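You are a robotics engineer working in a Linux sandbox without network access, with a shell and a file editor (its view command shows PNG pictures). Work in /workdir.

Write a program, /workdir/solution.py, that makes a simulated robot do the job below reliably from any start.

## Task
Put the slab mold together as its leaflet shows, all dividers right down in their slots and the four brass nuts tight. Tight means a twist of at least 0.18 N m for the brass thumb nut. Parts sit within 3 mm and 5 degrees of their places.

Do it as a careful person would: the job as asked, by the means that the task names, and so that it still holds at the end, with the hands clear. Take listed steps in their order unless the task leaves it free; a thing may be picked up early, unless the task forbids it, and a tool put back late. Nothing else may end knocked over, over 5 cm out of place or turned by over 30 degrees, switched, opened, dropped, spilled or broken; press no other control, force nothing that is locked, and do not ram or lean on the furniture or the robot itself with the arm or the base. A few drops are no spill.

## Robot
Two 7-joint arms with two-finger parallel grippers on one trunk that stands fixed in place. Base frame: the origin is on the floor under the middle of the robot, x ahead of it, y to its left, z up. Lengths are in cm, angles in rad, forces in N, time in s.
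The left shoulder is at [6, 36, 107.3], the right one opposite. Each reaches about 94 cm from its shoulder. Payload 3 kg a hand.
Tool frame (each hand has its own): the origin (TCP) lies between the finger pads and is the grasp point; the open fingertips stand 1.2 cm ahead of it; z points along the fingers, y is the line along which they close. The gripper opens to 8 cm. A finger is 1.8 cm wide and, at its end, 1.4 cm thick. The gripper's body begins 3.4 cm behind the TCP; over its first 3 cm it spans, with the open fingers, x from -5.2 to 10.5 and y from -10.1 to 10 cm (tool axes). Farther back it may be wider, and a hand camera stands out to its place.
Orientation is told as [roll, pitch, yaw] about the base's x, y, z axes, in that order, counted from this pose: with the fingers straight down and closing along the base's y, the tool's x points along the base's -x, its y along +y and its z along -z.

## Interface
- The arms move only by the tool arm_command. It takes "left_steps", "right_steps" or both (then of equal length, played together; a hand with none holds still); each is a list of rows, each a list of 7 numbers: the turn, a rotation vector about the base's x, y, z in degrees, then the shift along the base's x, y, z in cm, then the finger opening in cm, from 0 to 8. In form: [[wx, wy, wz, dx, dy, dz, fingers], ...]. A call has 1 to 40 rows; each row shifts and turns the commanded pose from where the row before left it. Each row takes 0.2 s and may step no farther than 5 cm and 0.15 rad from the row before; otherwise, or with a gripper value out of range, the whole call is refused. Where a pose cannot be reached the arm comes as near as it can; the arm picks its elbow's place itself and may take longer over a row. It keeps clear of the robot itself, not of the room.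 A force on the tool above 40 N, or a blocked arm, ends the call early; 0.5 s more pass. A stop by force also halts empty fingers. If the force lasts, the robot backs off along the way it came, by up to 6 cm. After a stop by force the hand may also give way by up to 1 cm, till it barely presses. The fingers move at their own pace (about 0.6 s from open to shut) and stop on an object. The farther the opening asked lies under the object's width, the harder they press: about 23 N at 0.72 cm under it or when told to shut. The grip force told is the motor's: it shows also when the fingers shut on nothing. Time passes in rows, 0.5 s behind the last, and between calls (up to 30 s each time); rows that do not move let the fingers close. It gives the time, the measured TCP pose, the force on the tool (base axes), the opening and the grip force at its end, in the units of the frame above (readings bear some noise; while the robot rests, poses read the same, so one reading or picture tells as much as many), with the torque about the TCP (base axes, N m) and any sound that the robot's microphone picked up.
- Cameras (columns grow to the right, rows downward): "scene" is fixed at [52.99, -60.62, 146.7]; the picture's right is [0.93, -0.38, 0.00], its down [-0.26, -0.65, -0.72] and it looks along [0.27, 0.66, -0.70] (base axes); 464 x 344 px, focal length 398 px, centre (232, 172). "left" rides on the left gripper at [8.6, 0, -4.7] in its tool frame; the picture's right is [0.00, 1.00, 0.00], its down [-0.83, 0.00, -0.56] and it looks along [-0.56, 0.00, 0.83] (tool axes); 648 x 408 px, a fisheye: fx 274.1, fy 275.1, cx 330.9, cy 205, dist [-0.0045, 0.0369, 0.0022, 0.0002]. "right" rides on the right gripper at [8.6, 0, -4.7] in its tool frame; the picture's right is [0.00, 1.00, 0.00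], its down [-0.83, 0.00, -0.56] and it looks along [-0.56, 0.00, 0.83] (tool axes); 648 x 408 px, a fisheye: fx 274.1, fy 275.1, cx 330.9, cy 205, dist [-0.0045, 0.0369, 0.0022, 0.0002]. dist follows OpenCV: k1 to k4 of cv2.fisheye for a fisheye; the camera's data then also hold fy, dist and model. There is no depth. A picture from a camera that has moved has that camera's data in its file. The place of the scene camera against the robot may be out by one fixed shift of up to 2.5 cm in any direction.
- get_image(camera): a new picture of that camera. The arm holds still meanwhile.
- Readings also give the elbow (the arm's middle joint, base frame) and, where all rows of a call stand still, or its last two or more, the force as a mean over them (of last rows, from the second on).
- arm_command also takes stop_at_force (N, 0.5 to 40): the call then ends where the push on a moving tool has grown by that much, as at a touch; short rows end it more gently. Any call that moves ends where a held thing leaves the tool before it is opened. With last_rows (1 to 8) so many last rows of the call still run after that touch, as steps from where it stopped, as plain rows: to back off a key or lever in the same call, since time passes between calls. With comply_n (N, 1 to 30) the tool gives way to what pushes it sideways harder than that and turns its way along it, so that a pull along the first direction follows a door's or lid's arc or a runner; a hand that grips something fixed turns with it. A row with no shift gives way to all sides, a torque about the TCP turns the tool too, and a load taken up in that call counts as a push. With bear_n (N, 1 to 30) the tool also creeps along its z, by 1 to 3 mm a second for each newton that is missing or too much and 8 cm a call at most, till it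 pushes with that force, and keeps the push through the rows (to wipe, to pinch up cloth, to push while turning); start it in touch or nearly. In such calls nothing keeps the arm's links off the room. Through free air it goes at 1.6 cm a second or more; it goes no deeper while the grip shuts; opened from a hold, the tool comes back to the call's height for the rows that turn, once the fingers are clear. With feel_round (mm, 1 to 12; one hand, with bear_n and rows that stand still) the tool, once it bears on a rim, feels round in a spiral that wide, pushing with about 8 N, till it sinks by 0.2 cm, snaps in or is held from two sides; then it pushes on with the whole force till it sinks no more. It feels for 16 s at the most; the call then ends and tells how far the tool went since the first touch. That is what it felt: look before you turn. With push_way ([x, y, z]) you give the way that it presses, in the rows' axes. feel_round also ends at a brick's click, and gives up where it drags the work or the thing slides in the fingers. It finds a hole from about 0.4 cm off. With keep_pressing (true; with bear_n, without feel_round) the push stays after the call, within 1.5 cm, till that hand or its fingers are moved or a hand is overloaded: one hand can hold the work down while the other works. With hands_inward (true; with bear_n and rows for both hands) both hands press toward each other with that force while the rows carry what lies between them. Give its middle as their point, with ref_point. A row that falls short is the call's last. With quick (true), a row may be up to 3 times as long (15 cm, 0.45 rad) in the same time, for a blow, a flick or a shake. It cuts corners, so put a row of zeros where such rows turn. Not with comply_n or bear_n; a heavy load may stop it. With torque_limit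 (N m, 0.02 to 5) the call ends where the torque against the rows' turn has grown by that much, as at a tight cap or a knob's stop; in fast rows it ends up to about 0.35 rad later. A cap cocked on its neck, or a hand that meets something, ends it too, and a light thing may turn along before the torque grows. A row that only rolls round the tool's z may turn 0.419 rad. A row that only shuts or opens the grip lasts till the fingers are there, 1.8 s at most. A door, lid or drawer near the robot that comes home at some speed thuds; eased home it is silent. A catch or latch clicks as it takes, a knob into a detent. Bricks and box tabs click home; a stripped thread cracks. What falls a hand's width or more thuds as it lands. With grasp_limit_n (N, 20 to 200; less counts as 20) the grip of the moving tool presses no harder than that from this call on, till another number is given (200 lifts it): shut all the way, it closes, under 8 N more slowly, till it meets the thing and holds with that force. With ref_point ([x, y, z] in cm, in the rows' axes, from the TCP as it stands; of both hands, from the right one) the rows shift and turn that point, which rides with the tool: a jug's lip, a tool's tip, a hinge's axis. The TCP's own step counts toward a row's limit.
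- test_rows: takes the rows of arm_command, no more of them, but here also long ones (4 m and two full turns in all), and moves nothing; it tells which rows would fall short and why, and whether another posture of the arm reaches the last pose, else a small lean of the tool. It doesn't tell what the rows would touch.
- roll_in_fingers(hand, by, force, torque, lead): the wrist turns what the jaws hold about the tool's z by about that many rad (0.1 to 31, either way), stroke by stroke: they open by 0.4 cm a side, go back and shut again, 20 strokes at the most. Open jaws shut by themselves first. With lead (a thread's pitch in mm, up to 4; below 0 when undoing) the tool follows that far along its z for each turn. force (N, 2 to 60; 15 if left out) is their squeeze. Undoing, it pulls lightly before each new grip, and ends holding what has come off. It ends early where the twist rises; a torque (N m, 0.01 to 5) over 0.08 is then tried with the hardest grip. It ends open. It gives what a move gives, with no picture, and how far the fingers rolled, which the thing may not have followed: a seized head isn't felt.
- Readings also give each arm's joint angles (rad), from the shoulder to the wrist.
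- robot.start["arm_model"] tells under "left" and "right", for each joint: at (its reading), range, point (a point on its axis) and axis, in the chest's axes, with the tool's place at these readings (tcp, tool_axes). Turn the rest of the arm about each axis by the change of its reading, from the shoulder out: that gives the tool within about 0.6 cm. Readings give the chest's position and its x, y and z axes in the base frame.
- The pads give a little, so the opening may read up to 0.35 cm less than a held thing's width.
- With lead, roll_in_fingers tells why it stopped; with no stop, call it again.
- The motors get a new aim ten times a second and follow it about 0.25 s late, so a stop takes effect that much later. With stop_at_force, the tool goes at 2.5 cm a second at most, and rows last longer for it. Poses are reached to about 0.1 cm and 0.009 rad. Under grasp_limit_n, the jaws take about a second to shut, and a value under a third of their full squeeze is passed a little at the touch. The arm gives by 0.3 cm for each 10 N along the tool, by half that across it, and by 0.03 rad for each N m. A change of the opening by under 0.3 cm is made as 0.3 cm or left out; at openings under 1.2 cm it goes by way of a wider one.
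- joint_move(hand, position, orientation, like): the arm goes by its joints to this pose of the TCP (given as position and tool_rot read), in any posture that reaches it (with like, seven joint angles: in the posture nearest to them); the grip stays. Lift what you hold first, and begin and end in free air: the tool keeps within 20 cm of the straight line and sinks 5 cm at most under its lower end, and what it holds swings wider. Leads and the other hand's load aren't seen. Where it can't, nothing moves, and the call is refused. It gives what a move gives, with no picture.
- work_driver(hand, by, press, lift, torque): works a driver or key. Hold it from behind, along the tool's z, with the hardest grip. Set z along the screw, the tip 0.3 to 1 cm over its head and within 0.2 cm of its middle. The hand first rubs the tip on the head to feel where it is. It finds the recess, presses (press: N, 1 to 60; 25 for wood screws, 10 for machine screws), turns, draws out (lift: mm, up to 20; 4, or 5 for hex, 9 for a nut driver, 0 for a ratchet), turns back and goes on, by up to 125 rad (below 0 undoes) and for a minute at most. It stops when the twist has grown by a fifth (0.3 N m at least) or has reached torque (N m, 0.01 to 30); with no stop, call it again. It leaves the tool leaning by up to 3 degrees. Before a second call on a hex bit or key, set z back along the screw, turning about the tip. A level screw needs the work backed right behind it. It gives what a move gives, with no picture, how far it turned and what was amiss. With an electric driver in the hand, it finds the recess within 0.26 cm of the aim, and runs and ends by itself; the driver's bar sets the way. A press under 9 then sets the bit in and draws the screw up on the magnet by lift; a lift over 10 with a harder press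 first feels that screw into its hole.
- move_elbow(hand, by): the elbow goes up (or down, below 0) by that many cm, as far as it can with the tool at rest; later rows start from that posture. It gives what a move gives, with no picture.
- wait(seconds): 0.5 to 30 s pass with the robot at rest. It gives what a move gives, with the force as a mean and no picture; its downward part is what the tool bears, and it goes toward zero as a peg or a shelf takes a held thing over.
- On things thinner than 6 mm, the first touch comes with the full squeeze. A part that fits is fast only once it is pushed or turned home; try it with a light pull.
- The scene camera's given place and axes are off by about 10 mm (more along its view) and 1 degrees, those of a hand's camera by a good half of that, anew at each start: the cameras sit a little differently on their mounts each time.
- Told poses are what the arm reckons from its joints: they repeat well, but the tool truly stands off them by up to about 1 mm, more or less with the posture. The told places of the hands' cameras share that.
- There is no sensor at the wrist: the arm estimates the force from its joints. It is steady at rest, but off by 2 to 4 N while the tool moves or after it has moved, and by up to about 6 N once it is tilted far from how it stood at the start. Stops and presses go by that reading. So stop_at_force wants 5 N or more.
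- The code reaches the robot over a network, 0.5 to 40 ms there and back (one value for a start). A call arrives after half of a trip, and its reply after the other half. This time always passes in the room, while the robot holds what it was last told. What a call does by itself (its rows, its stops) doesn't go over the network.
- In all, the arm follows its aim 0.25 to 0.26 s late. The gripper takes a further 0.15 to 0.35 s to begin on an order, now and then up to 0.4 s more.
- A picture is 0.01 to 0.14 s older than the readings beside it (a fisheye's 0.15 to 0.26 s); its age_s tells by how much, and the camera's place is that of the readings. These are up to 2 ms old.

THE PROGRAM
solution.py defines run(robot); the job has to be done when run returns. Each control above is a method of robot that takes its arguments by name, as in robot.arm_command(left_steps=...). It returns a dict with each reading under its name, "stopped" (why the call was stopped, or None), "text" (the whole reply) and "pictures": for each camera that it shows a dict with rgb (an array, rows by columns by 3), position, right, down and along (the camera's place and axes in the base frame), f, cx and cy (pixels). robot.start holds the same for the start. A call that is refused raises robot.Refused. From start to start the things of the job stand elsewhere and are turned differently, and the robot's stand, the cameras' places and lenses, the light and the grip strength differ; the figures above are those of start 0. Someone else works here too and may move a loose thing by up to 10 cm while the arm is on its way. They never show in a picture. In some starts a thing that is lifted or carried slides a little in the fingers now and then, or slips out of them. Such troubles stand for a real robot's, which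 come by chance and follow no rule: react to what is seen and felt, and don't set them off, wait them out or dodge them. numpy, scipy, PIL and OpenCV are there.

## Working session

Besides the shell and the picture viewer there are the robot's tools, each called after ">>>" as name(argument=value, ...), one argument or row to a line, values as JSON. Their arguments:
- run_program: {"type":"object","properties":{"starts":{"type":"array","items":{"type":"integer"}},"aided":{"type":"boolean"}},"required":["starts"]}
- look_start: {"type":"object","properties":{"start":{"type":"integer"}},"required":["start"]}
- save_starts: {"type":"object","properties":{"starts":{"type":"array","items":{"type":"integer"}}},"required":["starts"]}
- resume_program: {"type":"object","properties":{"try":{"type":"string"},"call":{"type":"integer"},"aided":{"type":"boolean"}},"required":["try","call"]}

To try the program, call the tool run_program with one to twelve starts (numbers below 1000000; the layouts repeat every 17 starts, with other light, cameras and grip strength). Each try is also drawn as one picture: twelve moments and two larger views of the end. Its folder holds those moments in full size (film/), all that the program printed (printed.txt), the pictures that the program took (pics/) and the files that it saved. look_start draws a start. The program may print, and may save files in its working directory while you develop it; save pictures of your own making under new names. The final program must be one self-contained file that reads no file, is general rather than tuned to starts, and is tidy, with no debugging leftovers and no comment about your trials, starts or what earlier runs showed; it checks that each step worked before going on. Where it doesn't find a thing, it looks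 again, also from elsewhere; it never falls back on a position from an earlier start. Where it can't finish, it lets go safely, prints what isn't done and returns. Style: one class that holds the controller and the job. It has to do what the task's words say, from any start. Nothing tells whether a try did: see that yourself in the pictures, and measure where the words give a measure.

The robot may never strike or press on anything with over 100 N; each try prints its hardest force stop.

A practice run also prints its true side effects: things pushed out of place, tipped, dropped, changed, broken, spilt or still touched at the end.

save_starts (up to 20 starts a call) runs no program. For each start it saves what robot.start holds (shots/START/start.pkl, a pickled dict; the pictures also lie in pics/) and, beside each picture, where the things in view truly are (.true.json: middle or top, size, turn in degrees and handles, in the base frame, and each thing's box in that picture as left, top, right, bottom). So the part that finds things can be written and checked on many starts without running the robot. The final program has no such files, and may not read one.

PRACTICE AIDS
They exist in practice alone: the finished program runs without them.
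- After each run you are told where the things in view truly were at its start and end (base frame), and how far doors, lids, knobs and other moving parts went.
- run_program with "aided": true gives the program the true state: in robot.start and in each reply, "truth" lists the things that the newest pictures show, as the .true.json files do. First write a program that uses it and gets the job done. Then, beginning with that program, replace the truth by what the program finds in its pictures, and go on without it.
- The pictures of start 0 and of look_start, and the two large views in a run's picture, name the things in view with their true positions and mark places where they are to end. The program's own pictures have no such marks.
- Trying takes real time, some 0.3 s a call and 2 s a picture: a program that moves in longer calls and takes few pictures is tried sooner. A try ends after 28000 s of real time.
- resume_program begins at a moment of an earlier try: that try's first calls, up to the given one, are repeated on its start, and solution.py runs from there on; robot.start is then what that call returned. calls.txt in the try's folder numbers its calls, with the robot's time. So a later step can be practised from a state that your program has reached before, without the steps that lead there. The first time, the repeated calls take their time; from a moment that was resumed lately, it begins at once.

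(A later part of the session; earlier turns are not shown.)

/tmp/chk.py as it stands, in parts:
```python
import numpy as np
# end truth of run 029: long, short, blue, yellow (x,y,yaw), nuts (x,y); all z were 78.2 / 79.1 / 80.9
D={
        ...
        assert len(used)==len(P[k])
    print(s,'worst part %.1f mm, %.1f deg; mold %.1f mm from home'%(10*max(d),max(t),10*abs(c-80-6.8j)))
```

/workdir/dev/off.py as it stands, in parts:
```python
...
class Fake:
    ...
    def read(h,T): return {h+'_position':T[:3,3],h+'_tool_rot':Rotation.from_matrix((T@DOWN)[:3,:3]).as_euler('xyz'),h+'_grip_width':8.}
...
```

```bash
cd /workdir && cmp solution.py final_v7.py && echo final-in-place; python - <<'E'
import glob,cv2,numpy as np,os
ims=[]
for s in range(99,104):
    d=sorted(glob.glob(f'/workdir/runs/*_start{s}'))[-1]
    f=max(glob.glob(d+'/pics/*.png'),key=lambda f:int(os.path.basename(f).split('_')[0]))
    im=cv2.resize(cv2.imread(f),(486,306),interpolation=cv2.INTER_AREA); cv2.putText(im,str(s),(5,22),0,.7,(255,255,255),2); ims.append(im)
ims.append(0*ims[0])
cv2.imwrite('/tmp/m.png',np.vstack([np.hstack(ims[i:i+3]) for i in (0,3)]))
E
```

```text
final-in-place
```

View /tmp/m.png

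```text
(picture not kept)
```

```bash
cd /workdir && cmp solution.py runs/033_start103/solution.py && cmp solution.py runs/029_start87/solution.py && echo same-as-tested
python - <<'E'
src=open('/tmp/chk.py').read()
D='''D={
99:("73.1 6.8 90 87 6.7 -90","79.9 -2.8 180 80.1 16.3 0","82 6.8 89 77.9 6.8 89","80 12.3 0 80 8.6 0 80 5 0 79.9 1.3 0","87 17.9 73.1 -4.4 73.2 18 86.9 -4.5"),
100:("73.3 6.8 90 87.1 6.7 -90","80.2 -2.9 180 80.2 16.3 0","82.2 6.8 90 78.1 6.8 90","80.2 12.3 0 80.2 8.6 0 80.2 1.3 0 80.2 4.9 0","73.3 17.9 87 -4.5 73.2 -4.5 87.1 17.9"),
101:("73.1 6.9 89 87 6.7 -90","80 -2.9 179 80.2 16.3 -1","82.1 6.7 89 78 6.8 90","80.1 1.3 -1 80.1 4.9 -1 80.1 8.6 -1 80.1 12.2 -1","73 -4.4 87 17.9 86.8 -4.5 73.2 18"),
102:("86.8 6.8 -90 73 6.7 90","80 -2.9 -180 79.7 16.3 0","81.9 6.7 91 77.8 6.7 91","80 1.2 0 79.9 4.9 0 79.9 8.5 0 79.8 12.2 0","86.8 17.9 73.1 -4.5 73 17.9 86.9 -4.5"),
103:("73 16.7 90 86.9 16.6 -90","80.1 26.3 0 79.9 7.1 180","77.9 16.7 -91 82 16.6 -91","79.9 11.2 0 80.1 22.1 180 79.9 14.8 180 80 18.5 0","73.1 27.9 86.9 27.9 73 5.5 86.8 5.5")}
'''
exec('import numpy as np\n'+D+src[src.index('P=[['):].replace('c-80-6.8j','c-80-6.8j-10j*(s==103)'))
E
cat runs/029_*/printed.txt runs/033_*/printed.txt | sort | uniq -c | sort -rn; echo "tries with slips: $(grep -l slipped runs/029_*/printed.txt runs/033_*/printed.txt | wc -l)"; echo "tries with nut not found: $(grep -lE 'not where|not to be' runs/029_*/printed.txt runs/033_*/printed.txt | wc -l)"
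```

```text
same-as-tested
99 worst part 1.3 mm, 0.7 deg; mold 0.7 mm from home
100 worst part 1.1 mm, 0.2 deg; mold 1.8 mm from home
101 worst part 1.5 mm, 0.5 deg; mold 0.5 mm from home
102 worst part 2.2 mm, 0.8 deg; mold 1.1 mm from home
103 worst part 1.6 mm, 0.8 deg; mold 1.1 mm from home
     17 The mold is put together and its nuts are tight.
     10 Trying again: a nut slipped out of the fingers
      5 Trying again: a nut is not where it was
      2 Trying again: a cross divider slipped out of the fingers
      1 Trying again: the way to the mold is blocked
      1 Trying again: a nut is not to be found
      1 Trying again: a long wall slipped out of the fingers
tries with slips: 7
tries with nut not found: 5
```

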